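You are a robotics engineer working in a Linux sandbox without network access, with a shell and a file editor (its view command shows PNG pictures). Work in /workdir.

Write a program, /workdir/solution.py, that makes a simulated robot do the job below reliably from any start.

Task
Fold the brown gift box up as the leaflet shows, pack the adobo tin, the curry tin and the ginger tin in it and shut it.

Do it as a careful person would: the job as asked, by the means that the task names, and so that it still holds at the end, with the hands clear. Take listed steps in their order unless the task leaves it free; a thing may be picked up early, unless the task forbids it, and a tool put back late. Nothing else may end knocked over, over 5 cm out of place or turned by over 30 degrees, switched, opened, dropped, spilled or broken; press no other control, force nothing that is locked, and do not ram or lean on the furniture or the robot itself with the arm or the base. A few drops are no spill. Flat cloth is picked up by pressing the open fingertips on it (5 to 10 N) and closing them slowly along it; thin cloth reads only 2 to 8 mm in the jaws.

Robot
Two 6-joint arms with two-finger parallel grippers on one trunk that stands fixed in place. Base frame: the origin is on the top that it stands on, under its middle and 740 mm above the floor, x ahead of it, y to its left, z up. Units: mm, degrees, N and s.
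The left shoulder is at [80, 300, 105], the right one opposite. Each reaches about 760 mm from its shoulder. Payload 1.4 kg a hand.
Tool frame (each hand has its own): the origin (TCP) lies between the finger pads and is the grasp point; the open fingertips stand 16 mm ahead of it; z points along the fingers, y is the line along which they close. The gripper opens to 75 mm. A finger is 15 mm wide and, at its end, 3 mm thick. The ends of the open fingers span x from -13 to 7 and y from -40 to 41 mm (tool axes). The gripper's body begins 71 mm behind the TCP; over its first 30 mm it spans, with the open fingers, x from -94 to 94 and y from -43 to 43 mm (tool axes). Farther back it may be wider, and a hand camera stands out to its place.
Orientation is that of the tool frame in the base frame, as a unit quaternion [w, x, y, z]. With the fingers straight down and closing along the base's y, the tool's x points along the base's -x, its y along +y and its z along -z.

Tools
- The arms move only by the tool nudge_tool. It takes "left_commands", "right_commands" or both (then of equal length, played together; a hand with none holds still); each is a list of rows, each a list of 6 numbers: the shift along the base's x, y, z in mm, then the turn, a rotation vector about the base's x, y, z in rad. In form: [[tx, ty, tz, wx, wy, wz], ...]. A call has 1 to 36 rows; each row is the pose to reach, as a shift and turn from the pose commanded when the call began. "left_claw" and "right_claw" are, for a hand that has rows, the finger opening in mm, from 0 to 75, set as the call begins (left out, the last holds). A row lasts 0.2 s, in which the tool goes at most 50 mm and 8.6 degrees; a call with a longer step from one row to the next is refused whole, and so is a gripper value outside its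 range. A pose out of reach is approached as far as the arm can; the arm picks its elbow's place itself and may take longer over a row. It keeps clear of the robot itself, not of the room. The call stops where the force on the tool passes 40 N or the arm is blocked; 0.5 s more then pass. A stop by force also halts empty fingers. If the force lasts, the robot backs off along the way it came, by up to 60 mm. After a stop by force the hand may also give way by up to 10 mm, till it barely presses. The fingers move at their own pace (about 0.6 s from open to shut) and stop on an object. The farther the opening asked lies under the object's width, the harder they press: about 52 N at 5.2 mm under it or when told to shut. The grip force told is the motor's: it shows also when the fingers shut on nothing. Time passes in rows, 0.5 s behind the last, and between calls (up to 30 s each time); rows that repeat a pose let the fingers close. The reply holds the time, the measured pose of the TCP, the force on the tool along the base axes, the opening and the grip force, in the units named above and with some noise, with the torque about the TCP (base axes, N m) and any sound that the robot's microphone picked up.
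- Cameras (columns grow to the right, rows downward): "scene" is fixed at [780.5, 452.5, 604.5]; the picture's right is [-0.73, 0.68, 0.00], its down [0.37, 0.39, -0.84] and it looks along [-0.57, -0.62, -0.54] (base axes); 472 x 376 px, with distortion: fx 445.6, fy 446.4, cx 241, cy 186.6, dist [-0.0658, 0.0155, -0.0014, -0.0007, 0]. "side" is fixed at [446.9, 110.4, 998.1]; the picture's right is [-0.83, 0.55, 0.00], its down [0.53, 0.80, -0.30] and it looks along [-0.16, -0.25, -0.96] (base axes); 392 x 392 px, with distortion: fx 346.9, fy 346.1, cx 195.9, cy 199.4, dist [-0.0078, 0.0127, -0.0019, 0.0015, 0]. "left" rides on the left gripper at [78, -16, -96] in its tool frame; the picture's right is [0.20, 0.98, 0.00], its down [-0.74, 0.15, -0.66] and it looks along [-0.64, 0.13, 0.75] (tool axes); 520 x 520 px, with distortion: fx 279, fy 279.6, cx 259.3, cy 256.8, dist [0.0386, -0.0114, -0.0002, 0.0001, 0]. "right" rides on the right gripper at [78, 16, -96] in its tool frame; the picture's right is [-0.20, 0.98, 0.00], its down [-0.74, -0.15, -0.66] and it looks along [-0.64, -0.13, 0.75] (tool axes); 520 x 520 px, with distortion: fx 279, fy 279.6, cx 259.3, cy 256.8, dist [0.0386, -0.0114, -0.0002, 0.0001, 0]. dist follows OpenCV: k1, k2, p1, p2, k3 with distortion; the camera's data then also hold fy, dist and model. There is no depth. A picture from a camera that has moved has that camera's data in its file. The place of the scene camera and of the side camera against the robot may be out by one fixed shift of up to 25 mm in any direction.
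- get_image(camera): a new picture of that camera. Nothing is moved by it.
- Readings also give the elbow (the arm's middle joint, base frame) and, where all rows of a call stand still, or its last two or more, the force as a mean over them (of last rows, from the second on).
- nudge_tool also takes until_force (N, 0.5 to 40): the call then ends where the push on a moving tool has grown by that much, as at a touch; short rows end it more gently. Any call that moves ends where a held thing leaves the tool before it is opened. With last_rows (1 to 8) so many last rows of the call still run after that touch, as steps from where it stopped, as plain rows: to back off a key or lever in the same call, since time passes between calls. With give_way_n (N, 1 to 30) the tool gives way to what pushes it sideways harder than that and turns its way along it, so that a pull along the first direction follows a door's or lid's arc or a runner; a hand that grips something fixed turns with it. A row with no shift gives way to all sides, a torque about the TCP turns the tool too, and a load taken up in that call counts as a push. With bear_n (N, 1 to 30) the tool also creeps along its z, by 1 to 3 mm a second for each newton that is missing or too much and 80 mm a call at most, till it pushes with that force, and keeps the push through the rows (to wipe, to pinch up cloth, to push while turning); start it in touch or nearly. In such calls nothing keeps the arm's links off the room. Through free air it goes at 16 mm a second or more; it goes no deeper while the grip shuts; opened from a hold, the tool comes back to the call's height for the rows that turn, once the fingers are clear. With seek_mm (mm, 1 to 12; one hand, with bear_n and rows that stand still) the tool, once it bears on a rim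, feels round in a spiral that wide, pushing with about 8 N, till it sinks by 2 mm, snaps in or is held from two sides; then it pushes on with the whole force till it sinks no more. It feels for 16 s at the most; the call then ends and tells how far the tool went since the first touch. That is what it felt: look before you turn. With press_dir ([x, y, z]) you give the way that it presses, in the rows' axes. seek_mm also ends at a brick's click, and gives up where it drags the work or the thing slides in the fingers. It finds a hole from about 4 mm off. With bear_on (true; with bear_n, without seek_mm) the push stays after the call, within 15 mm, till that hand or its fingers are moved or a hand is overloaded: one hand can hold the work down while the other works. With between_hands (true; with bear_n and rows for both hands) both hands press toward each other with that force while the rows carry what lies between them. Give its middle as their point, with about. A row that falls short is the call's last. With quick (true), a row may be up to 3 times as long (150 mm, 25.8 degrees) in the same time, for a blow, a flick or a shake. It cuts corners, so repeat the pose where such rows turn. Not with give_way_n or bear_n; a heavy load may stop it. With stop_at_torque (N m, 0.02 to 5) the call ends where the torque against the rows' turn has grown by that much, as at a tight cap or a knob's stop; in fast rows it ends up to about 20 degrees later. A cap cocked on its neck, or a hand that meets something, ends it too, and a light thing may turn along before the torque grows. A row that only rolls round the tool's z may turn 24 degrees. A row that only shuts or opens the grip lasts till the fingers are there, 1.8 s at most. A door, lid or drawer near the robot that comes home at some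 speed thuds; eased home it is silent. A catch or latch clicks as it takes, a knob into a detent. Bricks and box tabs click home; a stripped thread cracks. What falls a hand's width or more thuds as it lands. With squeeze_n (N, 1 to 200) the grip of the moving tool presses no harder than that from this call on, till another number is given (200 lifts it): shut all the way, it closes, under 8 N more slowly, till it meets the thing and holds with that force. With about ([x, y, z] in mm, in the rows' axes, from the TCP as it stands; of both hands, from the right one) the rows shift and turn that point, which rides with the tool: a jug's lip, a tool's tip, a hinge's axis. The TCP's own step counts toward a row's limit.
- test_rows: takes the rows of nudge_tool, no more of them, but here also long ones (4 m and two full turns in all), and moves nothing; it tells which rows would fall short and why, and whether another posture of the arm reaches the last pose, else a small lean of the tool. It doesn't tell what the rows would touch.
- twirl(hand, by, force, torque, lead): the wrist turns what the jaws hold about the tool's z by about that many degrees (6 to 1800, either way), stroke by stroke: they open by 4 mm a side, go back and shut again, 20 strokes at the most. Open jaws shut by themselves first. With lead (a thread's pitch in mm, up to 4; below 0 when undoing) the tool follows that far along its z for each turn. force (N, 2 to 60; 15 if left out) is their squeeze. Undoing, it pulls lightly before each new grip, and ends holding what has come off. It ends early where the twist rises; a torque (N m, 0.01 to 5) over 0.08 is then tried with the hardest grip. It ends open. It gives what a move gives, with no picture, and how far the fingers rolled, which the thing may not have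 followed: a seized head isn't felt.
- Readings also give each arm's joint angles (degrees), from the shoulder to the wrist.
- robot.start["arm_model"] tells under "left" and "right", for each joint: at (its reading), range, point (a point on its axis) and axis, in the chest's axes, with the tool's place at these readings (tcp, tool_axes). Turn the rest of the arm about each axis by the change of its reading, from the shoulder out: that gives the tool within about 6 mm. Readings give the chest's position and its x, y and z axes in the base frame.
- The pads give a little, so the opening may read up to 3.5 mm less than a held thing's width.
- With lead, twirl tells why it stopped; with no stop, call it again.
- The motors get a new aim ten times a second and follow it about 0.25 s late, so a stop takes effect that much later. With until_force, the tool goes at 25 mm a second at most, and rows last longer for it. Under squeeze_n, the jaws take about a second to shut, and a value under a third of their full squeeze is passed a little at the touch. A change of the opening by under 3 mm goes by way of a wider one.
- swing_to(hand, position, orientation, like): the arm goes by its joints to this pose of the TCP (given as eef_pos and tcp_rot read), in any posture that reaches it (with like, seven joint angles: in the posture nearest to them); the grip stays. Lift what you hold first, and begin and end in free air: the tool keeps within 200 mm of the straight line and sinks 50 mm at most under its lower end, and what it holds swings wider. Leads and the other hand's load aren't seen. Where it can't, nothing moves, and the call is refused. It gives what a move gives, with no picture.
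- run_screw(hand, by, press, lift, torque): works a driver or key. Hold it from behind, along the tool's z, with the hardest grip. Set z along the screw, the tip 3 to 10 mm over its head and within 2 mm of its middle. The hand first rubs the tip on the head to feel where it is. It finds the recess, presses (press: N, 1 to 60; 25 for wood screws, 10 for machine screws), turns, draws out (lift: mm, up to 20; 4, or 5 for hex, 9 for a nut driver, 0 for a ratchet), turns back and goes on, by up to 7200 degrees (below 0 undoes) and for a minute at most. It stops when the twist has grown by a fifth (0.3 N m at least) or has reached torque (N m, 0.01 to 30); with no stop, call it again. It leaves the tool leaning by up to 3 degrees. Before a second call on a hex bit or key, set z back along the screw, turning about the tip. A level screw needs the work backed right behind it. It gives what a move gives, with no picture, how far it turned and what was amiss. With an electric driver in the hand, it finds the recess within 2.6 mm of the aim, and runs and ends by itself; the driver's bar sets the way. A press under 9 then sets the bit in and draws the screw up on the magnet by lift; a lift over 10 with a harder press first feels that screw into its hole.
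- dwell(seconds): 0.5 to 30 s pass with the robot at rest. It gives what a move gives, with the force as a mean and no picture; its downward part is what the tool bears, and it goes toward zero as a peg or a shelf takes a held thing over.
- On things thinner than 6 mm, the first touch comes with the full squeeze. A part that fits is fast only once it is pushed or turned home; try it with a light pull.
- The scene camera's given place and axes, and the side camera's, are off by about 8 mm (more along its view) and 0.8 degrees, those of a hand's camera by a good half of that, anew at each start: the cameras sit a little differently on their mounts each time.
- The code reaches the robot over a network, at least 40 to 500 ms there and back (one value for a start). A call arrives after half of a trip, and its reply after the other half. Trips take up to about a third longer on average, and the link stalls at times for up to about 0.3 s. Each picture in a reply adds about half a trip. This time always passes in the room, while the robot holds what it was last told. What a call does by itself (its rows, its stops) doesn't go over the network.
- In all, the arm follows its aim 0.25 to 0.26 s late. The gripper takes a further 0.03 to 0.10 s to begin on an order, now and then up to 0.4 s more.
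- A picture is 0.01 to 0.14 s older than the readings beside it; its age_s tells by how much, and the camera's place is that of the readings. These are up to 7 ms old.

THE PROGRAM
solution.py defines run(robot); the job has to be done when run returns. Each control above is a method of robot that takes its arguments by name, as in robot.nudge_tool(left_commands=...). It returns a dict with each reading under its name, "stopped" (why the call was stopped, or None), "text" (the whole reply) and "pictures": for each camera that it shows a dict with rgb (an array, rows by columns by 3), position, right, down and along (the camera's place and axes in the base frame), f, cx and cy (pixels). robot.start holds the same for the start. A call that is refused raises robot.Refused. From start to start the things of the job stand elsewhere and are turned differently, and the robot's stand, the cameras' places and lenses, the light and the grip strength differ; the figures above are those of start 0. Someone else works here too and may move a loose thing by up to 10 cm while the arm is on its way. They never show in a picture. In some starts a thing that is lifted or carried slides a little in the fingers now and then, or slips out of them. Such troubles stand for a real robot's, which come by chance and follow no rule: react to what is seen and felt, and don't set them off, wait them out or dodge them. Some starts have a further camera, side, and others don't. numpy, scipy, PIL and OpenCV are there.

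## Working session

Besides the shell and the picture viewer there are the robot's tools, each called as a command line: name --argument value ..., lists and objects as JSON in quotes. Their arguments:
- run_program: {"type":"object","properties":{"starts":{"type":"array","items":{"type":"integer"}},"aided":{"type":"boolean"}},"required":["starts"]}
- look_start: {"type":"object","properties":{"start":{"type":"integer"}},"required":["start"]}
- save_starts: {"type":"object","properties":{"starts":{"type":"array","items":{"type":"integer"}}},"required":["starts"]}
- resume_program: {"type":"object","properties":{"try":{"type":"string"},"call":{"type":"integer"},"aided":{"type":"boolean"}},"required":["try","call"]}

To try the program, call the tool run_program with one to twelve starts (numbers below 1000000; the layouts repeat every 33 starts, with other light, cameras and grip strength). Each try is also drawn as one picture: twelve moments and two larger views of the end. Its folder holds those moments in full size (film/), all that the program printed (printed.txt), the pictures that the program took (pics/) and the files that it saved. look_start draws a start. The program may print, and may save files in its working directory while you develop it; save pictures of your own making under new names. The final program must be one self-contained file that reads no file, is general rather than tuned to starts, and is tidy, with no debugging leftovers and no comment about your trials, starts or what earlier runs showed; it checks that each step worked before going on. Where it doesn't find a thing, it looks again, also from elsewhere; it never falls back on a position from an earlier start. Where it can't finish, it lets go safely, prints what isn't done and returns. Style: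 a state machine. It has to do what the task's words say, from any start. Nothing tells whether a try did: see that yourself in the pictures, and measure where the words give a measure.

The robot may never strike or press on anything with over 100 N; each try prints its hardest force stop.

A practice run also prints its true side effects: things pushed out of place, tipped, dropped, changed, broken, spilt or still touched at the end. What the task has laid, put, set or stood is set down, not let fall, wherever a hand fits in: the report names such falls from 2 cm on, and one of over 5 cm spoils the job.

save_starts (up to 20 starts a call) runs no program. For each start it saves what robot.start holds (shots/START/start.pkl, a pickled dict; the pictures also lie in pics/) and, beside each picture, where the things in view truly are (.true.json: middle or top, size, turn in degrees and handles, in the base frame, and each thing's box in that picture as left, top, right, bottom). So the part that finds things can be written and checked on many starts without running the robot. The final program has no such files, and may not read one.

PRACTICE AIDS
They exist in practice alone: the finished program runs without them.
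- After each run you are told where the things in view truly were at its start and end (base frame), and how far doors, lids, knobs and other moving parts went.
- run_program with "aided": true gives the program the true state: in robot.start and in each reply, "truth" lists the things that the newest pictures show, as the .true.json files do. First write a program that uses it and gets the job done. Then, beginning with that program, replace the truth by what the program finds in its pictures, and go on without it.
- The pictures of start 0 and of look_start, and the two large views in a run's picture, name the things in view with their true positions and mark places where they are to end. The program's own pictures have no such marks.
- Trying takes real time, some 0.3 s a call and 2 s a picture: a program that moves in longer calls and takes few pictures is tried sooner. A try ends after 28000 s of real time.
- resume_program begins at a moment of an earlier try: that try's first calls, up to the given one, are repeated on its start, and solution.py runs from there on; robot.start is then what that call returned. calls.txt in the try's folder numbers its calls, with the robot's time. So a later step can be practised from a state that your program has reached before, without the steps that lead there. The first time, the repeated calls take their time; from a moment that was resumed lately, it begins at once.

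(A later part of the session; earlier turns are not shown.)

```bash
cd /workdir; cat src/d_world.py
```

```text
# ------------------------------------------------------------------------------------------------------------- seeing

def ramp(values, low, high):
    return np.clip((values - low) / (high - low), 0, 1)


def balanced(rgb):
    """The picture, smoothed and with its colour cast taken out: a good part of any picture shows grey things."""
    image = cv2.GaussianBlur(np.asarray(rgb, np.float32), (0, 0), 0.7)
    logs = np.log(image[::3, ::3].reshape(-1, 3) + 8)
    logs = logs[(logs[:, 1] > np.log(45)) & (logs.max(1) < np.log(245))]
    if len(logs) < 100:
        return image
    greys = logs[np.argsort(logs[:, 0] - logs[:, 2])[len(logs) // 12:len(logs) // 3]]
    cast = np.median(greys - greys.mean(1, keepdims=True), axis=0)
    return image * np.exp(-np.clip(cast, -0.15, 0.15)).astype(np.float32)


def warmth(colours):
    """How surely colours are those of card or wood, and not of the grey table or the robot."""
    red, green, blue = np.moveaxis(colours + 8, -1, 0)
    return ramp(np.log(red / blue), 0.12, 0.26) * ramp(np.log(green / blue), 0.03, 0.11) * ramp(red, 35, 60)


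def cardness(colours):
    """How surely colours are those of lit card, which is yellower than the floor."""
    red, green, blue = np.moveaxis(colours + 8, -1, 0)
    return warmth(colours) * ramp(0.9 * np.log(green / blue) - np.log(red / green), -0.05, 0.03)


class View:
    """A picture, its lens and its camera's pose as given and as estimated, with the robot's shape at that time."""

    def __init__(self, camera, picture, joints, robot):
        self.camera, self.joints, self.robot = camera, joints, robot
        self.image = balanced(picture["rgb"])
        axes = np.column_stack([picture["right"], picture["down"], picture["along"]])
        self.given = self.eye = Aim(np.array(picture["position"], float), Rotation.from_matrix(axes).as_matrix())
        self.matrix = np.array([[picture["f"], 0, picture["cx"]], [0, picture.get("fy", picture["f"]), picture["cy"]], [0, 0, 1.0]])
        self.dist = np.array(picture.get("dist", np.zeros(5)), float)

    def imagined(self, arm, joints, robot):
        """The view that this hand's camera would have at other joint readings."""
        other, now, then = copy.copy(self), arm.read(self.joints), arm.read(joints)
        other.joints, other.robot = joints, robot
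        other.given = self.given.turned(then.axes @ now.axes.T, now.place).shifted(then.place - now.place)
        return other

    def depths(self, points):
        return (points - self.eye.place) @ self.eye.axes[:, 2]

    def project(self, points):
        local = (points - self.eye.place) @ self.eye.axes
        x, y = np.moveaxis(local[..., :2] / np.maximum(local[..., 2:], 1), -1, 0)
        square = np.minimum(x * x + y * y, 2)
        k1, k2, p1, p2, k3 = self.dist
        gain = 1 + square * (k1 + square * (k2 + square * k3))
        bent = np.stack([x * gain + 2 * p1 * x * y + p2 * (square + 2 * x * x), y * gain + 2 * p2 * x * y + p1 * (square + 2 * y * y)], -1)
        return bent * np.diag(self.matrix)[:2] + self.matrix[:2, 2]

    def on_plane(self, pixels, height):
        flat = cv2.undistortPoints(np.reshape(pixels, (-1, 1, 2)).astype(float), self.matrix, self.dist)[:, 0]
        rays = np.c_[flat, np.ones(len(flat))] @ self.eye.axes.T
        return self.eye.place + rays * ((height - self.eye.place[2]) / np.minimum(rays[:, 2:], -1e-3))

    def frames(self, points, border=4):
        pixels = self.project(points)
        return (self.depths(points) > 30) & (pixels > border).all(-1) & (pixels < np.array(self.image.shape[1::-1]) - border).all(-1)

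    def shows(self, points):
        """Whether points are in the picture and not behind the robot."""
        rays = np.reshape(points - self.eye.place, (-1, 3))
        toward = self.robot.centres - self.eye.place
        along = unit(rays) @ toward.T
        covered = (along > 0) & (along < norm(rays)[:, None] + self.robot.radii) & (norm(toward) ** 2 - along ** 2 < self.robot.radii ** 2)
        return self.frames(points) & ~covered.any(1).reshape(points.shape[:-1])

    def uncovered(self):
        """An image that is 1 where the robot does not hide the table."""
        height, width = self.image.shape[:2]
        grid = np.mgrid[4:height:8, 4:width:8][::-1].transpose(1, 2, 0)
        return cv2.resize(self.shows(self.on_plane(grid, 0)).reshape(grid.shape[:2]).astype(np.float32), (width, height))

    def sample(self, pixels, image=None):
        """The picture's values at these pixels, given in rows."""
        grid = np.reshape(pixels, (-1, pixels.shape[-2], 2)).astype(np.float32)
        values = cv2.remap(self.image if image is None else image, grid, None, cv2.INTER_LINEAR, borderMode=cv2.BORDER_REPLICATE)
        return values.reshape(pixels.shape[:-1] + values.shape[2:])


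class Outline:
    """The points of the box's rims that should show as edges in a view."""

    def __init__(self, view, box, panels=None):
        eye = view.eye.place
        chosen = np.flatnonzero(np.isin(RIM_PANEL, RIM_PANEL if panels is None else panels))
        upper = box.local(eye)[RIM_PANEL[chosen], 0, 2] > 0
        points = box.points(RIM_PANEL[chosen], np.c_[RIM[chosen], CARD * upper])
        shown = view.shows(points)
        chosen, points = chosen[shown], points[shown]
        turns = box.turns[RIM_PANEL[chosen]]
        outward = np.einsum("nij,nj->ni", turns[..., :2], RIM_NORMAL[chosen])
        along = np.cross(turns[..., 2], outward)
        aside = np.cross(along, unit(points - eye))
        aside *= np.sign((aside * outward).sum(1))[:, None]
        millimetres = view.depths(points) / view.matrix[0, 0]
        stride = unit(aside) * (2.5 + 1.5 * millimetres)[:, None]
        inside, beyond = (box.hits(eye, points + sign * stride).min(0) for sign in (-1, 1))
        near = 5 + (norm(stride) + 2) / np.maximum(abs((unit(points - eye) * turns[..., 2]).sum(1)), 0.1)
        keep = (abs(inside) < near) & (beyond > near) & (norm(aside) > 0.3)
        self.points, self.millimetres, self.free = points[keep], millimetres[keep], np.isinf(beyond[keep])
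        self.panels, self.edges = RIM_PANEL[chosen][keep], RIM_EDGE[chosen][keep]
        self.pixels = view.project(self.points)
        self.normals = unit(view.project(self.points + along[keep]) - self.pixels)[:, ::-1] * [1, -1]
        self.normals *= np.sign(((view.project(self.points + stride[keep]) - self.pixels) * self.normals).sum(1))[:, None]
        self.slopes = ((view.project(self.points[:, None] + np.eye(3)) - self.pixels[:, None]) * self.normals[:, None]).sum(-1)
        self.noise = np.hypot(0.45, 0.6 / self.millimetres)
        self.shares = np.where(self.free, 1, 0.4) * np.minimum(1, 3 / np.bincount(self.edges)[self.edges])

    def candidates(self, view, reach, count=4):
        """The offsets in pixels and the weights of the likeliest card edges on each point's normal."""
        steps = np.arange(-reach - 3, reach + 4)
        tangents = self.normals[:, None, ::-1] * [1, -1]
        grid = self.pixels[:, None] + self.normals[:, None] * steps[:, None]
        before, middle, after = (view.sample(grid + shift * tangents) for shift in (-1.5, 0, 1.5))
        colours = (before + middle + after) / 3
        across = norm(colours[:, 2:] - colours[:, :-2]) / 2
        contrast = (across - norm(after - before)[:, 1:-1] / 3) / (norm(colours[:, 1:-1]) + 40)
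        left, centre, right = across[:, 1:-3], across[:, 2:-2], across[:, 3:-1]
        warm = warmth(colours)
        weights = ((centre > left) & (centre >= right)) * ramp(contrast[:, 2:-2], 0.012, 0.07) * warm[:, :-6]
        weights *= np.where(self.free[:, None], 1 - 0.6 * warm[:, 6:], 0.6)
        offsets = steps[3:-3] + (left - right) / np.minimum(2 * (left + right - 2 * centre), -1e-6)
        best = np.argsort(-weights, axis=1)[:, :count]
        return np.take_along_axis(np.clip(offsets, -reach, reach), best, 1), np.take_along_axis(weights, best, 1)

    def likelihoods(self, view):
        """How well each point lies on an edge, from 0 to 1."""
        offsets, weights = self.candidates(view, 6)
        return (ramp(weights, 0, 0.3) * np.exp(-(offsets / (1 + 2 * self.noise[:, None])) ** 2)).max(1)


def best_alignment(effects, offsets, weights, outline, starts, blurs):
    """Finds the standard normal variables whose effects bring most points onto edges, from several starts."""
    variables = starts
    for blur in blurs:
        noise = np.hypot(outline.noise, blur)
        misses = offsets - (variables @ effects.T)[..., None]
        fits = weights * np.exp(-0.5 * (misses / (1.5 * noise[:, None])) ** 2)
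        total = fits.sum(-1) + 0.03
        trust = fits.sum(-1) / total * outline.shares / noise ** 2
        targets = (fits * offsets).sum(-1) / (total - 0.03 + 1e-9)
        scores = np.log(total) @ np.sqrt(outline.shares) - 0.5 * (variables ** 2).sum(1)
        weighted = np.swapaxes(effects * trust[..., None], 1, 2)
        variables = np.linalg.solve(weighted @ effects + np.eye(effects.shape[1]), weighted @ targets[..., None])[..., 0]
    best = scores.argmax()
    return variables[best], trust[best]


class World:
    """One Gaussian estimate of the arms' errors, the cameras' errors, the box's pose and its crease angles."""
    ARM_USUAL = [0, 0, 0, 0, 0, 0, 6, 0, -1.5, 0, -0.8, 0, 0, 0, 0.5, 0.27, 0.4, 0.4]
    ARM_SPREAD = [1.4, 1.4, 1.4, 2, 2, 2, 3.5, 3.5, 2, 0.3, 0.3, 0.7, 0.7, 1, 0.12, 0.12, 0.12, 0.12]
    PARTS = {"left arm": ARM_SPREAD, "right arm": ARM_SPREAD,
             "left": [5] * 3 + [0.4] * 3, "right": [5] * 3 + [0.4] * 3,
             "scene": [16] * 3 + [0.9] * 3, "side": [16] * 3 + [0.9] * 3,
             "shake": [0.6] * 3 + [0.12] * 3,
             "pose": [0, 0, 0, 0.1, 0.02, 0.02], "creases": [0.2] * len(NAMES)}

    def __init__(self, arms):
        self.arms = arms
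        spread = np.concatenate(list(self.PARTS.values()))
        ends = np.cumsum([len(part) for part in self.PARTS.values()])
        self.at = {name: np.arange(end - len(part), end) for (name, part), end in zip(self.PARTS.items(), ends)}
        self.covariance = np.diag(spread ** 2)
        self.set_mean(np.r_[self.ARM_USUAL, self.ARM_USUAL, np.zeros(len(spread) - 2 * Arm.ERRORS)])
        self.random = np.random.default_rng(0)

    def set_mean(self, mean):
        self.mean = mean
        for hand in HANDS:
            self.arms[hand].error = mean[self.at[hand + " arm"]]

    def reset(self, indices, values, spreads):
        self.mean[indices] = values
        self.covariance[indices] = self.covariance[:, indices] = 0
        self.covariance[indices, indices] = np.square(spreads)

    @property
    def pose(self):
        return self.mean[self.at["pose"][:3]]

    def box(self):
        return Box(self.mean[self.at["pose"]], self.mean[self.at["creases"]])

    def angle(self, name):
        return self.mean[self.creases(name)[0]]

    def creases(self, *names):
        return self.at["creases"][[NAMES.index(name) for name in names]]

    def expect_pose(self, pose, spread, rocking=0.3):
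        """The box is now near this pose, to so many millimetres; it may stand off level by so many degrees."""
        self.reset(self.at["pose"], [*pose, 0, 0, 0], [spread, spread, 0.4 * spread, 1.2 * rocking, rocking, rocking])

    def expect_angles(self, angles, spread):
        self.reset(self.creases(*angles), list(angles.values()), [spread] * len(angles))

    def eye(self, view, mean):
        """The camera's true pose for these values."""
        error, eye = mean[self.at[view.camera]], view.given
        if view.camera not in HANDS:
            return Aim(eye.place + error[:3], turn(error[3:]) @ eye.axes)
        arm, error = self.arms[view.camera], error + mean[self.at["shake"]]
        read, true = arm.read(view.joints), arm.true(view.joints, mean[self.at[view.camera + " arm"]])
        return Aim(true.place + true.axes @ ((eye.place - read.place) @ read.axes + error[:3]),
                   true.axes @ turn(error[3:]) @ read.axes.T @ eye.axes)

    def orient(self, view):
        view.eye = self.eye(view, self.mean)
        return view

    def eye_motions(self, view):
        """The shift and the turn in radians of the camera for a unit change of each value."""
        motions, eye = np.zeros((6, len(self.mean))), self.eye(view, self.mean)
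        parts = [view.camera] + ([view.camera + " arm", "shake"] if view.camera in HANDS else [])
        for index in np.concatenate([self.at[part] for part in parts]):
            moved = self.eye(view, self.mean + 0.1 * (np.arange(len(self.mean)) == index))
            motions[:, index] = np.r_[moved.place - eye.place, np.radians(turn_between(eye.axes, moved.axes))] / 0.1
        return motions

    def effects(self, view, outline, eye_motions):
        """How far each point of an outline moves along its normal for a unit change of each value."""
        effects = -np.c_[outline.slopes, np.cross(outline.points - view.eye.place, outline.slopes)] @ eye_motions
        own = np.r_[self.at["pose"], self.at["creases"]]
        effects[:, own] = np.einsum("nvi,ni->nv", self.box().motions(outline.panels, outline.points), outline.slopes)
        return effects

    def root(self):
        values, vectors = np.linalg.eigh(self.covariance)
        return vectors * np.sqrt(np.maximum(values, 0))

    def correct(self, view, least=0.45):
        """Fits the box's outline to a picture and keeps the result if it is good; gives the share of points that fit."""
        self.reset(self.at["shake"], 0, self.PARTS["shake"])
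        prior, root, eye_motions = self.mean.copy(), self.root(), self.eye_motions(view)
        variables = np.zeros(len(prior))
        for starts, widest in ((48, 70), (6, 12), (1, 5)):
            outline = Outline(self.orient(view), self.box())
            if outline.free.sum() < 8:
                self.set_mean(prior)
                return None
            effects = self.effects(view, outline, eye_motions) @ root
            basis = np.linalg.svd(effects, full_matrices=False)[2][:24].T
            reach = int(min(widest, 4 + 2.5 * np.percentile(norm(effects), 90)))
            offsets, weights = outline.candidates(view, reach)
            guesses = variables @ basis + self.random.normal(size=(starts, basis.shape[1])) * np.linspace(0, reach > 12 or 0.3, starts)[:, None]
            found, trust = best_alignment(effects @ basis, offsets + (effects @ variables)[:, None], weights, outline, guesses,
                                          np.r_[np.geomspace(reach / 4, 0.3, 8), 0, 0])
            variables = basis @ found
            self.set_mean(prior + root @ variables)
        outline = Outline(self.orient(view), self.box())
        fit = outline.likelihoods(view)[outline.free].mean() if outline.free.any() else 0
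        if fit < least:
            self.set_mean(prior)
        else:
            self.covariance = root @ np.linalg.solve(effects.T @ (effects * trust[:, None]) + np.eye(len(prior)), root.T)
        return fit

    def measure(self, effects, misses, noise):
        gain = np.linalg.solve(effects @ self.covariance @ effects.T + noise ** 2 * np.eye(len(misses)), effects @ self.covariance).T
        self.set_mean(self.mean + gain @ misses)
        self.covariance = self.covariance - gain @ effects @ self.covariance

    def search(self, views, centre, spread):
        """The pose within a spread of a centre at which the box best covers what looks like card in the views."""
        box, home, probes = self.box(), Frame(self.pose), []
        inner, outer = box.rim(-8)[::3], box.rim(14)[::3]
        for view in map(self.orient, views):
            beside = outer[np.isinf(box.hits(view.eye.place, outer, 6).min(0))]
            points = home.inside(np.vstack([inner, beside]))
            signs = np.r_[np.full(len(inner), 1 / len(inner)), np.full(len(beside), -1 / len(beside))]
            probes.append((view, points, signs, (cardness(view.image) - 0.5) * view.uncovered()))
        poses = centre + self.random.uniform(-1, 1, (5000, 3)) * spread
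        for scatter in (14, 9, 5, 3, 0):
            frames, scores = Frame(poses), 0
            for view, points, signs, image in probes:
                moved = frames.points(points)
                scores = scores + (view.sample(view.project(moved), image) * view.frames(moved)) @ signs
            best = poses[np.argsort(-scores)[:25]]
            poses = np.vstack([best, np.repeat(best, 20, 0) + self.random.normal(size=(500, 3)) * [1, 1, 0.35] * scatter])
        return best[0]

    def sight_fingertips(self, views):
        """Finds the open fingertips in a hand's pictures, which tells how its camera sits; gives whether they were found."""
        view = self.orient(views[-1])
        lit = np.max([(seen.image[..., 0] - seen.image[..., 2]) for seen in views], axis=0)
        tips = np.array([[6, -39, 16], [6, 39, 16]])
        found = []
        for column, row in view.project(self.on_tool(view, tips)).astype(int):
            patch = lit[max(row - 45, 0):row + 60, max(column - 50, 0):column + 50]
            ground = np.median(patch[:12])
            _, blobs = cv2.connectedComponents((patch < 0.55 * ground).astype(np.uint8))
            finger = blobs == np.bincount(blobs[-1], blobs[-1] > 0).argmax()
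            top = finger.any(1).argmax()
            if ground < 30 or top < 4:
                return False
            found.append([np.nonzero(finger[top:top + 2])[1].mean() + max(column - 50, 0), top - 0.5 + max(row - 45, 0)])
        self.reset(self.at["shake"], 0, self.PARTS["shake"])
        points, mount = self.on_tool(self.orient(view), tips), self.at[view.camera]
        slopes = np.swapaxes(view.project(points[:, None] + np.eye(3)) - view.project(points)[:, None], 1, 2).reshape(4, 3)
        effects = np.zeros((4, len(self.mean)))
        effects[:, mount] = -np.c_[slopes, np.cross(np.repeat(points, 2, 0) - view.eye.place, slopes)] @ self.eye_motions(view)[:, mount]
        self.measure(effects, (found - view.project(points)).ravel(), 1.0)
        return True

    def gain(self, view, parts):
        """How much a picture from this view would tell about these values."""
        outline = Outline(self.orient(view), self.box())
        if outline.free.sum() < 25:
            return 0
        effects = self.effects(view, outline, self.eye_motions(view)) * (np.sqrt(outline.shares) / outline.noise)[:, None]
        root = self.root()
        after = root @ np.linalg.solve(root.T @ effects.T @ effects @ root + np.eye(len(root)), root.T)
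        before, after = (np.linalg.slogdet(c[np.ix_(parts, parts)] + 0.01 * np.eye(len(parts)))[1] for c in (self.covariance, after))
        return before - after

    def on_tool(self, view, points):
        tool = self.arms[view.camera].true(view.joints)
        return tool.place + points @ tool.axes.T


TINS = {"adobo tin": (135, 35), "curry tin": (17, 12), "ginger tin": (268, 32)}
TIN_RADIUS, TIN_HEIGHT, BOARD_HEIGHT = 25.5, 18, 8


def ground_grid(centre, reach, grain, height):
    steps = np.arange(-reach, reach + 1, grain)
    return np.stack(np.broadcast_arrays(centre[0] + steps[:, None], centre[1] + steps, height), -1).astype(float)


def tin_likeness(colours, name):
    """How surely colours have the hue of this tin."""
    hue, saturation, value = np.moveaxis(cv2.cvtColor(colours, cv2.COLOR_RGB2HSV), -1, 0)
    wanted, tolerance = TINS[name]
    least = 0.55 if wanted < 60 else 0.2
    return ramp(-abs(wrapped(hue - wanted)), -tolerance, -0.7 * tolerance) * ramp(saturation, least - 0.1, least + 0.05) * ramp(value, 25, 45)


def find_tin(views, name, centre, reach, grain, floor=BOARD_HEIGHT, edge=None):
    """The middle of the tin that stands on a floor of this height within reach of a centre, or None."""
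    grid = ground_grid(centre, reach + 45, grain, floor + 0.6 * TIN_HEIGHT)
    away = norm(ground_grid((0, 0), 45 // grain * grain, grain, 0))
    disc, ring = ((part / part.sum()).astype(np.float32) for part in (away < TIN_RADIUS - 3, abs(away - 40) < 4))
    allowed = (norm(grid[..., :2] - centre[:2]) < reach) & (edge.overhang(grid) < -10 if edge else True)
    best, place = 0.22, None
    for view in views:
        shown = view.shows(grid).astype(np.float32)
        colours = view.sample(view.project(grid))
        alike = (tin_likeness(colours, name) * shown).astype(np.float32)
        around = np.maximum(alike, (warmth(colours) * shown).astype(np.float32) * (floor > CARD))
        scores = (cv2.filter2D(alike, -1, disc) - cv2.filter2D(around, -1, ring)) * allowed
        peak = np.unravel_index(scores.argmax(), scores.shape)
        if scores[peak] > best:
            blob = grid[(alike > 0.4) & (norm(grid - grid[peak]) < 38)][:, :2].astype(np.float32)
            hull = cv2.moments(cv2.convexHull(blob))
            best, place = scores[peak], np.array([hull["m10"] / hull["m00"], hull["m01"] / hull["m00"], floor + TIN_HEIGHT / 2])
    return place


class TableEdge(NamedTuple):
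    """The table's front edge: the direction off the table, and how far out in that direction it lies."""
    outward: np.ndarray
    distance: float

    @property
    def heading(self):
        return math.degrees(math.atan2(self.outward[1], self.outward[0]))

    def overhang(self, points):
        return points @ self.outward - self.distance

    @staticmethod
    def find(views, box):
        """The longest straight border near the box that has grey table inside and wooden floor outside, or None."""
        grid, points, slopes = ground_grid(box.centre, 480, 3, 0), [], []
        for view in views:
            clear = view.shows(grid) & (norm(grid - view.eye.place) < 2.6 * view.eye.place[2])
            clear[clear] = np.isinf(box.hits(view.eye.place, grid[clear], 12).min(0))
            warm = warmth(view.sample(view.project(grid))).astype(np.float32)
            slope = np.stack([cv2.Sobel(warm, -1, 0, 1), cv2.Sobel(warm, -1, 1, 0), 0 * warm], -1)
            border = (norm(slope) > 2) & (cv2.erode(clear.astype(np.uint8), np.ones((5, 5))) > 0)
            border &= ((view.eye.place - grid) * unit(slope)).sum(-1) < 0.2 * view.eye.place[2]
            points.append(grid[border])
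            slopes.append(unit(slope[border]))
        points, slopes = np.vstack(points), np.vstack(slopes)
        most, best = 0, None
        for outward in turn_about(2, np.arange(-55, 56.0))[..., 0]:
            facing = points[slopes @ outward > 0.9]
            for distance in np.unique(np.round(facing @ outward / 4)) * 4:
                on = facing[abs(facing @ outward - distance) < 5]
                length = len(np.unique(np.round(on @ np.cross(UP, outward) / 10))) * 10
                score = length * np.exp(-abs(distance - box.centre @ outward) / 300)
                if score > most and length >= 150 and distance > box.centre @ outward:
                    most, best = score, (on, outward)
        if best is None:
            return None
        on, rough = best
        outward = np.cross(np.linalg.svd(on - on.mean(0), full_matrices=False)[2][0], UP)
        outward *= np.sign(outward @ rough)
        return TableEdge(outward, on.mean(0) @ outward)
```

```bash
cd /workdir; cat src/e_body.py src/f_aims.py
```

```text
# ------------------------------------------------------------------------------------------------------------- moving

class Body:
    """Sends joint paths as rows, with allowance for the joints' softness and friction.

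    A path has one line for each step: six joint readings, then the force and the moment that the fingertips are to exert.
    """
    STIFFNESS = np.array([80, 80, 80, 10, 10, 10.0])
    FRICTION = np.array([0.35, 0.2, 0.41, 0.62, 0.78, 0.68])
    LOAD_FRICTION = np.array([0, 1.0, 0.57, 0.31, 0, 0])
    DROOP = np.array([0, 0.12, -0.2, -0.15, -0.47, 0])

    def __init__(self, robot):
        self.robot, self.reply, self.clicks = robot, robot.start, 0
        self.arms = {hand: Arm(robot.start["arm_model"][hand], np.array(robot.start["chest position"])) for hand in HANDS}
        self.sent, self.goal, self.lead = {}, {}, {}
        self.take_over()

    def take_over(self):
        """Goes on from where the arms stand, as the robot does after a stop."""
        for hand in HANDS:
            self.sent[hand], self.goal[hand], self.lead[hand] = self.joints(hand), np.r_[self.joints(hand), np.zeros(6)], np.zeros(6)

    def joints(self, hand):
        return np.array(self.reply[hand + "_joint angles"], float)[Arm.JOINTS]

    def gap(self, hand):
        return self.reply[hand + "_finger_gap"]

    def pose(self, hand):
        return self.arms[hand].true(self.joints(hand))

    def aim(self, hand):
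        goal = self.goal[hand]
        return self.arms[hand].true(goal[:6]).pushing(goal[6:9], goal[9:])

    def balls(self, hand, joints=None, gap=None):
        return arm_balls(self.arms[hand], hand, self.joints(hand) if joints is None else joints, self.gap(hand) if gap is None else gap)

    def shape(self, camera, joints=None):
        """What of the robot may stand in a camera's sight."""
        return TRUNK.joined(*(self.balls(hand, joints).part(GRIPPER) if hand == camera else self.balls(hand) for hand in HANDS))

    def picture(self, camera):
        picture = self.robot.get_image(camera=camera)["pictures"][camera]
        return View(camera, picture, self.joints(camera) if camera in HANDS else None, self.shape(camera))

    def wait(self, seconds):
        for start in range(0, seconds, 30):
            self.reply = self.robot.dwell(seconds=min(30, seconds - start))

    def strained(self, hand, step):
        """The joint command at which the arm exerts a step's force and moment."""
        pose = self.arms[hand].true(step[:6] + np.vstack([np.zeros(6), 0.01 * np.eye(6)]))
        motions = np.c_[(pose.tip[1:] - pose.tip[0]) / 1000, np.radians(turn_between(pose.axes[0], pose.axes[1:]))] / math.radians(0.01)
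        return step[:6] + np.degrees(motions @ step[6:] / self.STIFFNESS) + self.DROOP * self.arms[hand].loads(step[:6])

    def friction(self, hand, joints):
        return self.FRICTION + self.LOAD_FRICTION * abs(self.arms[hand].loads(joints))

    def play(self, paths, claws=None, hold=2, **options):
        commands = {}
        for hand, path in paths.items():
            lead, last, rows = self.lead[hand], self.strained(hand, self.goal[hand]), []
            for step in path:
                command, band = self.strained(hand, step), self.friction(hand, step[:6])
                lead = np.clip(lead + 3 * (command - last), np.minimum(-band, lead), np.maximum(band, lead))
                rows.append(command + lead)
                last = command
            commands[hand], self.lead[hand], self.goal[hand] = rows + rows[-1:] * hold, lead, path[-1]
        self.send(commands, claws, **options)

    def send(self, commands, claws=None, **options):
        count = max(map(len, commands.values()))
        commands = {hand: np.array([self.sent[hand], *rows, *[rows[-1]] * (count - len(rows))]) for hand, rows in commands.items()}
        parts = np.max([self.parts(hand, rows, 46, 8) for hand, rows in commands.items()], axis=0)
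        commands = {hand: subdivided(rows, parts) for hand, rows in commands.items()}
        options.update({hand + "_claw": claw for hand, claw in (claws or {}).items() if claw is not None})
        for first in range(0, parts.sum(), 36):
            for hand, rows in commands.items():
                start, poses = self.arms[hand].read(self.sent[hand]), self.arms[hand].read(rows[first:first + 36])
                options[hand + "_commands"] = np.c_[poses.place - start.place, np.radians(turn_between(start.axes, poses.axes))].tolist()
                self.sent[hand] = rows[first:first + 36][-1]
            self.reply = self.robot.nudge_tool(**options)
            options = {name: value for name, value in options.items() if not name.endswith("_claw")}
            self.clicks += self.reply["text"].count("click")
            if self.reply["stopped"] or "short by" in self.reply["text"]:
                self.take_over()
                raise Stopped(self.reply["stopped"] or "an arm fell short of its aim")

    def parts(self, hand, joints, mm, degrees):
        """Into how many rows each step between joint readings has to be cut."""
        poses = self.arms[hand].read(joints)
        shifts, turns = norm(np.diff(poses.place, axis=0)), norm(turn_between(poses.axes[:-1], poses.axes[1:]))
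        return np.ceil(np.maximum(np.maximum(shifts / mm, turns / degrees), 1)).astype(int)

    def line(self, hand, aims, mm=25, degrees=5):
        """The path that takes the tool through these aims in straight lines."""
        path, last = [], self.aim(hand)
        for aim in aims:
            count = math.ceil(max(1, norm(aim.place - last.place) / mm, norm(turn_between(last.axes, aim.axes)) / degrees,
                                  norm(aim.force - last.force) / 3))
            for step in (last.toward(aim, (i + 1) / count) for i in range(count)):
                joints, room = self.arms[hand].solve(step)
                if room < 1.5:
                    raise Trouble(f"the {hand} arm can't reach {step.place.round()}")
                path.append(np.r_[joints, step.force, step.moment])
            last = aim
        return path

    def move(self, hand, *aims, mm=25, degrees=5, claw=None, hold=2, **options):
        self.play({hand: self.line(hand, aims, mm, degrees)}, {hand: claw}, hold, **options)

    def follow(self, hand, corners, claw=None):
        """Goes through free air along straight lines in joint space."""
        path = []
        for start, end in zip([self.goal[hand][:6], *corners], corners):
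            fine = np.linspace(start, end, 9)
            count = max(self.parts(hand, fine, 40 / 8, 7 / 8))
            path += [*np.linspace(start, end, count + 1)[1:], end]
        self.play({hand: np.c_[path, np.zeros((len(path), 6))]}, {hand: claw}, 1)

    def grip(self, hand, claw, **options):
        self.play({hand: [self.goal[hand]] * 4}, {hand: claw}, **options)

    def relax(self, hand):
        """Lets the command come back to where the arm stands, so that it doesn't spring when it is freed."""
        joints = self.joints(hand)
        self.goal[hand], self.lead[hand] = np.r_[joints, np.zeros(6)], np.zeros(6)
        self.send({hand: np.linspace(self.sent[hand], joints, 4)[1:]})

    def settle(self, hand, within=1.5):
        """In free air, takes up what friction has left between the arm and its aim."""
        for _ in range(2):
            if norm(self.pose(hand).tip - self.aim(hand).tip) < within:
                return
            goal, joints, sent = self.goal[hand][:6], self.joints(hand), self.sent[hand]
            miss, band = goal - joints, self.friction(hand, goal)
            onward = np.sign(miss) * (sent - joints) > 0.5 * band
            command = np.where(abs(miss) < 0.12, sent, np.where(onward, sent + miss, goal + 0.9 * band * np.sign(miss)))
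            self.lead[hand] = command - goal
            self.send({hand: [command] * 3})


def subdivided(rows, parts):
    return np.vstack([np.linspace(start, end, count + 1)[1:] for start, end, count in zip(rows, rows[1:], parts)])


class Planner:
    """Finds ways through free air for one arm, among the box, the tins and the rest of the robot."""
    LEVERS = np.array([6, 6, 5, 3.5, 3, 1.6])

    def __init__(self, body, hand, box, things, bounds, gap, load=None):
        self.body, self.hand, self.box, self.things, self.bounds, self.gap, self.load = body, hand, box, things, bounds, gap, load
        self.arm, self.other = body.arms[hand], body.balls(OTHER[hand])

    def fixed_clearance(self, whole):
        """The room in millimetres between the arm and what stays where it is, beyond what the robot keeps free by itself."""
        moving, (low, high) = whole.part(MOVING), self.bounds
        walls = np.minimum(moving.centres[..., :2] - low, high - moving.centres[..., :2]).min(-1) - moving.radii
        return np.min([walls.min(-1), moving.gap_to(self.things), moving.gap_to(TRUNK) - 15,
                       whole.part(HAND).gap_to(whole.part(STAND)) - 5], axis=0)

    def clearance(self, joints):
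        whole = self.body.balls(self.hand, joints, self.gap)
        moving = whole.part(MOVING)
        rooms = [self.fixed_clearance(whole), (moving.centres[..., 2] - moving.radii).min(-1), self.box.gap_to(moving),
                 moving.gap_to(self.other) - 25]
        if self.load:
            load = Balls(self.arm.true(joints).tip[..., None, :], np.array([self.load]))
            rooms += [self.box.gap_to(load), load.gap_to(self.things)]
        return np.min(rooms, axis=0)

    def way(self, end, margin, random):
        """Corners in joint space that lead from where the arm is aimed to these joint readings."""
        ends = np.array([self.body.goal[self.hand][:6], end])
        rooms = self.clearance(ends)

        def clear(joints):
            needed = np.minimum(margin, (rooms - 2 + 0.12 * norm((joints[:, None] - ends) * self.LEVERS)).min(1))
            return self.clearance(joints) >= needed

        def passable(start, stop):
            return clear(np.linspace(start, stop, 3 + int(norm((stop - start) * self.LEVERS) / 18))).all()

        if passable(*ends):
            return [end]
        for scatter in (12, 25, 45):
            nodes = self.vias(ends, scatter, random)
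            nodes = np.vstack([ends, nodes[clear(nodes)][:110]])
            lengths, tried = norm((nodes[:, None] - nodes) * self.LEVERS) + 60, set()
            while len(tried) < 220:
                distances, before = dijkstra(lengths, indices=0, return_predecessors=True)
                if np.isinf(distances[1]):
                    break
                route = [1]
                while route[0]:
                    route.insert(0, before[route[0]])
                for pair in sorted(set(zip(route, route[1:])) - tried):
                    tried.add(pair)
                    if not passable(*nodes[list(pair)]):
                        lengths[pair] = lengths[pair[::-1]] = np.inf
                        break
                else:
                    return list(nodes[route[1:]])
        raise Trouble(f"there is no free way for the {self.hand} arm")

    def vias(self, ends, scatter, random):
        """Joint readings to pass through: the ends backed off and lifted, and random ones round the way between them."""
        poses = [self.arm.true(joints) for joints in ends]
        near = [self.arm.solve(pose.backed(back).shifted(UP * lift)) for pose in poses
                for back, lift in ((40, 0), (80, 0), (0, 45), (0, 90), (50, 50), (90, 70))]
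        near = np.vstack([*(joints for joints, room in near if room > 3), ends])
        first, second = near[random.integers(len(near), size=(2, 500))]
        between = first + (second - first) * random.uniform(size=(500, 1)) + random.normal(size=(500, 6)) * scatter * [0.7, 0.7, 0.7, 1, 1, 1]
        return np.vstack([near[:-2], np.clip(between, self.arm.limits[:, 0] + 6, self.arm.limits[:, 1] - 6)])


# ----------------------------------------------------------------------------------------------------------- gestures
# All aims are given in the box's frame (f, u, z), for a hand that works from the box's +u side.

class Stroke(NamedTuple):
    """A move through aims, with the finger opening that is set as it begins and the seconds to wait at its end."""
    aims: list
    claw: float = None
    mm: float = 25
    hold: int = 2
    wait: int = 0


def shutting(aim, mm=6):
    return Stroke([aim], claw=0, mm=mm, hold=4)


def aims_of(*gestures):
    return [aim for gesture in gestures for stroke in gesture for aim in stroke.aims]


def rising(degrees):
    """The direction that rises by this angle from +f, and beyond 90 degrees sinks toward -f."""
    return np.array([cosd(degrees), 0, sind(degrees)])


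def poke(f, u, z, inward, backward=0, roll=0, force=(0, 0, 0), held=TIP):
    """Fingers from above, leaning inward and backward; their jaws close along u at roll 0 and along f at roll 90."""
    fingers = unit([-np.tan(np.radians(backward)), -np.tan(np.radians(inward)), -1])
    return Aim.of(np.array([f, u, z], float), fingers, np.cross([sind(roll), -cosd(roll), 0], fingers), force, held=held)


def ear_aim(ear, skew, wall=0, depth=38, height=30, offset=(0, 0, 0), force=(0, 0, 0), moment=(0, 0, 0)):
    """A grip on the front ear from its free end, with the ear and the front wall at these angles."""
    out = ALONG * cosd(ear) + rising(wall + 90) * sind(ear)
    point = np.array([64, 100, 2]) + rising(wall) * height + out * depth + offset
    return Aim.of(point, rising(wall) * sind(skew) - out * cosd(skew), -rising(wall), force, moment, TCP)


DRAG_SPOTS = [Aim.of(np.array([f, u, 4.0]), -UP, camera) for u in (0, -60, 60) for f in (-15, -45) for camera in (ALONG, -ALONG)]
EAR_SPOT = np.array([50, 130, 0])
TAKE_EAR = [Stroke([ear_aim(45, 30, offset=(0, 45, 40))], claw=60),
            Stroke([ear_aim(45, 30, offset=(0, 45, -10)), ear_aim(45, 30, offset=(0, 0, -10))], mm=12),
            shutting(ear_aim(45, 30), 25)]
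LIFT_EAR = [Stroke([ear_aim(70, 30, offset=(0, 0, 6)), ear_aim(90, 30, offset=(0, 0, 6))], mm=15)]
RETAKE_EAR = [Stroke([ear_aim(80, -5, 0, 34, 26)], claw=30), shutting(ear_aim(80, -5, 0, 34, 26))]
BEND_FRONT = [Stroke([ear_aim(85, -5, wall, 34, 26, force=(0, 0, -3), moment=(0, -0.5, 0)) for wall in (14, 30, 46, 62)], mm=15, hold=4)]


def wall_aim(u, skew, camera, force=(0, 0, 0)):
    """A grip on the upright front wall from above."""
    return Aim.of(np.array([64, u, 36.0]), ALONG * sind(skew) - UP * cosd(skew), camera * ALONG, force)


HOLD_FRONT = wall_aim(60, -28, -1)


def take_wall(angle, u, skew, camera):
    """Straddles the front wall at its present angle and scoops it upright while the jaws shut."""
    aim = wall_aim(u, skew, camera)
    out = AHEAD * max(0, 64 * cosd(angle) - 25)
    return [Stroke([aim.shifted(out).backed(60)], claw=75),
            Stroke([aim.shifted(out + UP * 64 * (sind(angle) - 1))], mm=12),
            shutting(aim.pushing((0, 0, -3)))]


def lid_aim(wall, lid=0, u=80, dip=0, skew=20, above=0, force=(0, 0, 0), moment=(0, 0, 0), held=TIP):
    """A grip on the lid from its side, over the wing, with the back wall and the lid at these angles."""
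    along, normal = rising(180 - wall - lid), rising(90 - wall - lid)
    point = np.array([-64, u, 2]) + 65 * rising(180 - wall) + 78 * along + above * normal
    return Aim.of(point, -(ALONG * cosd(skew) + along * sind(skew)) * cosd(dip) - normal * sind(dip), -along, force, moment, held)


def lower_finger(wall, lid, u, dip, skew, above):
    return lid_aim(wall, lid, u, dip, skew, above, held=TIP - 37.5 * ALONG)


WING_SPOT = np.array([-207, 180, 0])
TAKE_FLAT_LID = [Stroke([lower_finger(0, 0, 185, 35, 0, 50)], claw=75),
                 Stroke([lower_finger(0, 0, 180, 35, 0, -16), lower_finger(0, 0, 122, 35, 0, -16)], mm=15),
                 Stroke([lower_finger(25, 10, 118, 15, 10, -5), lower_finger(25, 10, 115, 5, 20, -5), lower_finger(25, 10, 80, 0, 20, -8)], mm=15),
                 shutting(lid_aim(25, 5), 8)]


def take_raised_lid(wall, lid):
    return [Stroke([lid_aim(wall, lid).backed(110)], claw=60), Stroke([lid_aim(wall, lid)]), shutting(lid_aim(wall, lid))]


def raise_lid(start):
    return [Stroke([*(lid_aim(wall) for wall in (45, 70) if wall > start), lid_aim(95, force=(0, 0, -3))], mm=20)]


CREASE_BACK = [Stroke([lid_aim(wall, force=(0, 0, -push), moment=(0, 0.3, 0))
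                       for wall, push in ((110, 4), (130, 4), (145, 4), (155, 4), (160, 8), (163, 13))], mm=15, wait=90),
               Stroke([lid_aim(120, force=(0, 0, -2)), lid_aim(95)], mm=20)]


def behind_ear(end, angle, radius):
    """The point (f, u) just outside the front (end 1) or back (end -1) ear of an upright wall."""
    return np.array([end * (64 - radius * sind(angle) + 4 * cosd(angle)), 100 + radius * cosd(angle) + 4 * sind(angle)])


def sweep_ears(inward, backward):
    """Pushes the back ear and the front ear round with the shut fingertips."""
    back = [poke(*behind_ear(-1, angle, radius) - (6, 0), 35, 57, max(lean, backward), -lean / 1.6, (cosd(angle), -1.3 * sind(angle), 0))
            for angle, radius, lean in ((0, 38, 0), (30, 42, 5), (60, 44, 15), (85, 44, 26), (115, 42, 38))]
    front = [poke(*behind_ear(1, angle, 42), 28, inward, 0, 90, (-cosd(angle), -sind(angle), 0)) for angle in (0, 30, 60, 100)]
    return [Stroke([poke(-110, 195, 70, 57, backward)], claw=0),
            Stroke([poke(-112, 170, 40, 57, backward), poke(-105, 138, 35, 57, backward)]),
            Stroke(back, mm=12, hold=12),
            Stroke([poke(-10, 160, 50, 50, 10), poke(30, 165, 95, inward, 0, 90), poke(95, 142, 90, inward, 0, 90)]),
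            Stroke([poke(95, 138, 28, inward, 0, 90), *front], mm=15, hold=10),
            Stroke([poke(10, 155, 28, inward, 0, 90)])]


CREASE_EARS = [Stroke([poke(-4, 155, 25, 38, 0, 90)], claw=66),
               Stroke([poke(-4, u, 25, 38, 0, 90, (0, -push, 0)) for u, push in ((125, 0), (100, 3.5), (75, 3))], mm=12),
               Stroke([poke(-6, 55, 25, 35, 0, 90, (0, -1.5, 0))], claw=75, mm=8, hold=4, wait=25),
               Stroke([poke(0, 100, 25, 38, 0, 90), poke(0, 160, 35, 38, 0, 90)], claw=30)]
NUDGE_BACK = [Stroke([poke(-110, 170, 50, 60)], claw=0),
              Stroke([poke(-110, 90, 48, 60), poke(-75, 90, 48, 60), poke(-68, 90, 48, 60, force=(3, 0, 0))], mm=12),
              Stroke([poke(-95, 90, 48, 60), poke(-100, 170, 50, 60)], mm=12)]


def lift_side(backward):
    """Gets the shut fingertips under the side wall's free end, and raises the wall on them."""
    return [Stroke([poke(0, 265, 50, 45, backward)], claw=0),
            Stroke([poke(0, 265, 12, 48, backward), poke(0, 215, 12, 50, backward)], mm=15),
            Stroke([poke(0, 205, 45, 50, backward)], mm=10),
            Stroke([poke(0, u, z, inward, 20, force=(0, -push, lift)) for u, z, inward, push, lift in
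                    ((175, 75, 48, 0.7, 0.7), (145, 85, 42, 1.2, 0.5), (115, 95, 35, 1.7, 0))], mm=12)]


def over_top(angle, inward, gap, push=2.5):
    """The inner one of the open fingers pushes the inner wall round the wall's top."""
    return poke(0, 100 - 45 * sind(angle), 67 + 45 * cosd(angle), inward, 28, force=(0, -push * cosd(angle), -push * sind(angle)),
                held=TIP + gap / 2 * ALONG)


ROLL_SIDE = [Stroke([over_top(-8, 35, 60, 1.5)], claw=60, mm=10),
             Stroke([over_top(30, 28, 60), over_top(60, 18, 60), over_top(90, 10, 60)], mm=10),
             Stroke([over_top(120, 6, 50)], claw=50, mm=10, hold=0),
             Stroke([poke(0, 90, 30, 6, 28, force=(0, 0, -1))], claw=34, mm=10),
             Stroke([poke(0, 99, 26, 0, 28)], claw=0, mm=10, hold=6)]
CLICK_SIDE = [Stroke([poke(15, 100, 90, 15, 25)]), Stroke([poke(5, 82, 80, 45, 20)], claw=0),
              Stroke([poke(0, 82, 55, 45, 20), poke(0, 82, 50, 45, 20, force=(0, 0, -13))], mm=6, hold=3),
              Stroke([poke(0, 82, 55, 45, 20), poke(10, 120, 120, 40, 20)])]
SIDE_GRIP = poke(17, 100, 25, 0, 25)
TAKE_SIDE = [Stroke([poke(45, 104, 95, 12, 25)], claw=45), Stroke([SIDE_GRIP]), shutting(SIDE_GRIP)]

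TIN_GRIP = np.array([0, 0, 8.0])
TIN_SPOTS = [(15, -52, 25), (-13, 0, 18), (15, 52, 12)]


def put_tin(f, u, lean):
    """The way in, from beside the box down to a spot on its base."""
    def at(z, more=0, ahead=0, push=0):
        return poke(f + ahead, u + max(0, z - 30) * (40 - u) / 160, z, lean + more, 0, 90, (0, 0, -push), TIN_GRIP)
    gate = poke(45, 170 + 0.47 * (40 - u), 105, lean + 15, 0, 90, held=TIN_GRIP)
    return [gate, at(100, 12, 15 - f), at(55, 3), at(25), at(14, push=2)]


def on_lid(lid, along, u, hinge=-66):
    """A point of the lid, which leans forward from upright by this angle."""
    return np.array([hinge, u, 67]) + along * rising(90 - lid)


def wing_aim(wing, lid, slant, along=80, depth=30, push=0):
    """A grip on the lid's wing from its free corner."""
    up, out = rising(90 - lid), ALONG * cosd(wing) + rising(-lid) * sind(wing)
    point = on_lid(lid, along, 92, np.interp(lid, (-5, 15), (-69, -66))) + out * depth
    return Aim.of(point, -out * cosd(slant) - up * sind(slant), out * sind(slant) - up * cosd(slant), (0, 0, -push))


def take_wing(lid, slant):
    def before(along, depth, ahead):
        aim = wing_aim(25, lid, slant)
        return aim.shifted(wing_aim(0, lid, slant, along, depth).tip + ahead * AHEAD - aim.tip)
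    return [Stroke([before(95, 90, 12)], claw=70), Stroke([before(80, 30, 8)], mm=15), shutting(wing_aim(22, lid, slant), 25)]


def lid_tip(lid, along=108, above=0, push=0):
    """The shut fingertips on the lid's outside."""
    f, u, z = on_lid(lid, along, 35) + (2.5 + above) * rising(180 - lid)
    return poke(f, u, z, 40, 22, 90, (0, 0, -push))


CATCH_LID = [Stroke([poke(-10, 135, 145, 5, 50), poke(-15, 110, 180, 30, 25, 45)], claw=0),
             Stroke([lid_tip(44, 135, 25), lid_tip(45, 135, push=1.5)], mm=12)]
LOWER_LID = [Stroke([lid_tip(52, 121, push=3), lid_tip(60, 110, push=3)], mm=6)]
REACH_LID = [Stroke([lid_tip(68, above=25)], claw=0), Stroke([lid_tip(72)])]
PRESS_LID = [Stroke([lid_tip(80, push=2), lid_tip(90, push=3), lid_tip(91, push=8)], mm=8),
             Stroke([lid_tip(88), lid_tip(70, above=15), lid_tip(66, above=30)])]
STEADY = [Stroke([poke(-35, 125, 120, 25, 15)], claw=0), Stroke([poke(-35, 110, 76, 25, 15)]),
          Stroke([poke(-35, 96, 73, 25, 15), *(poke(-35, 97, 68, 25, 15, force=(0, 0, -push)) for push in (2, 11))], mm=6)]


def flap_aim(flap, lid, pull=0.0, moment=0.0):
    """A grip on the tuck flap from its side."""
    out = rising(90 - lid - flap)
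    return Aim.of(on_lid(lid, 125.3, 76) + 38 * out, out * sind(13) - ALONG * cosd(13), out, pull * rising(180 - lid), (0, moment, 0))


def take_flap(lid):
    aim = flap_aim(19, lid)
    around = aim.shifted(flap_aim(0, lid).tip - aim.tip)
    return [Stroke([around.shifted((0, 55, 8))], claw=40), Stroke([around.shifted((0, 0, 5))]),
            shutting(aim.shifted(flap_aim(19, lid - 3).tip - aim.tip))]


TUCK_FLAP = [Stroke([flap_aim(28, 58, 1.4, 0.12), flap_aim(50, 48, 2, 0.13)]),
             Stroke([flap_aim(flap, 48, 2, 0.03 + 0.002 * flap) for flap in np.linspace(50, 108, 7)], hold=6),
             Stroke([flap_aim(108, 54, 1, 0.24), flap_aim(108, 60, 1, 0.24)], mm=8),
             Stroke([flap_aim(flap, lid, 0.3, 0.24) for flap, lid in ((107, 64), (106, 67), (104, 70))], mm=8),
             Stroke([flap_aim(95, 70, 0, 0.05)], mm=6),
             Stroke([flap_aim(95, 70)], claw=11),
             Stroke([flap_aim(95, 69).backed(25), flap_aim(95, 67).backed(60)], mm=8)]
```

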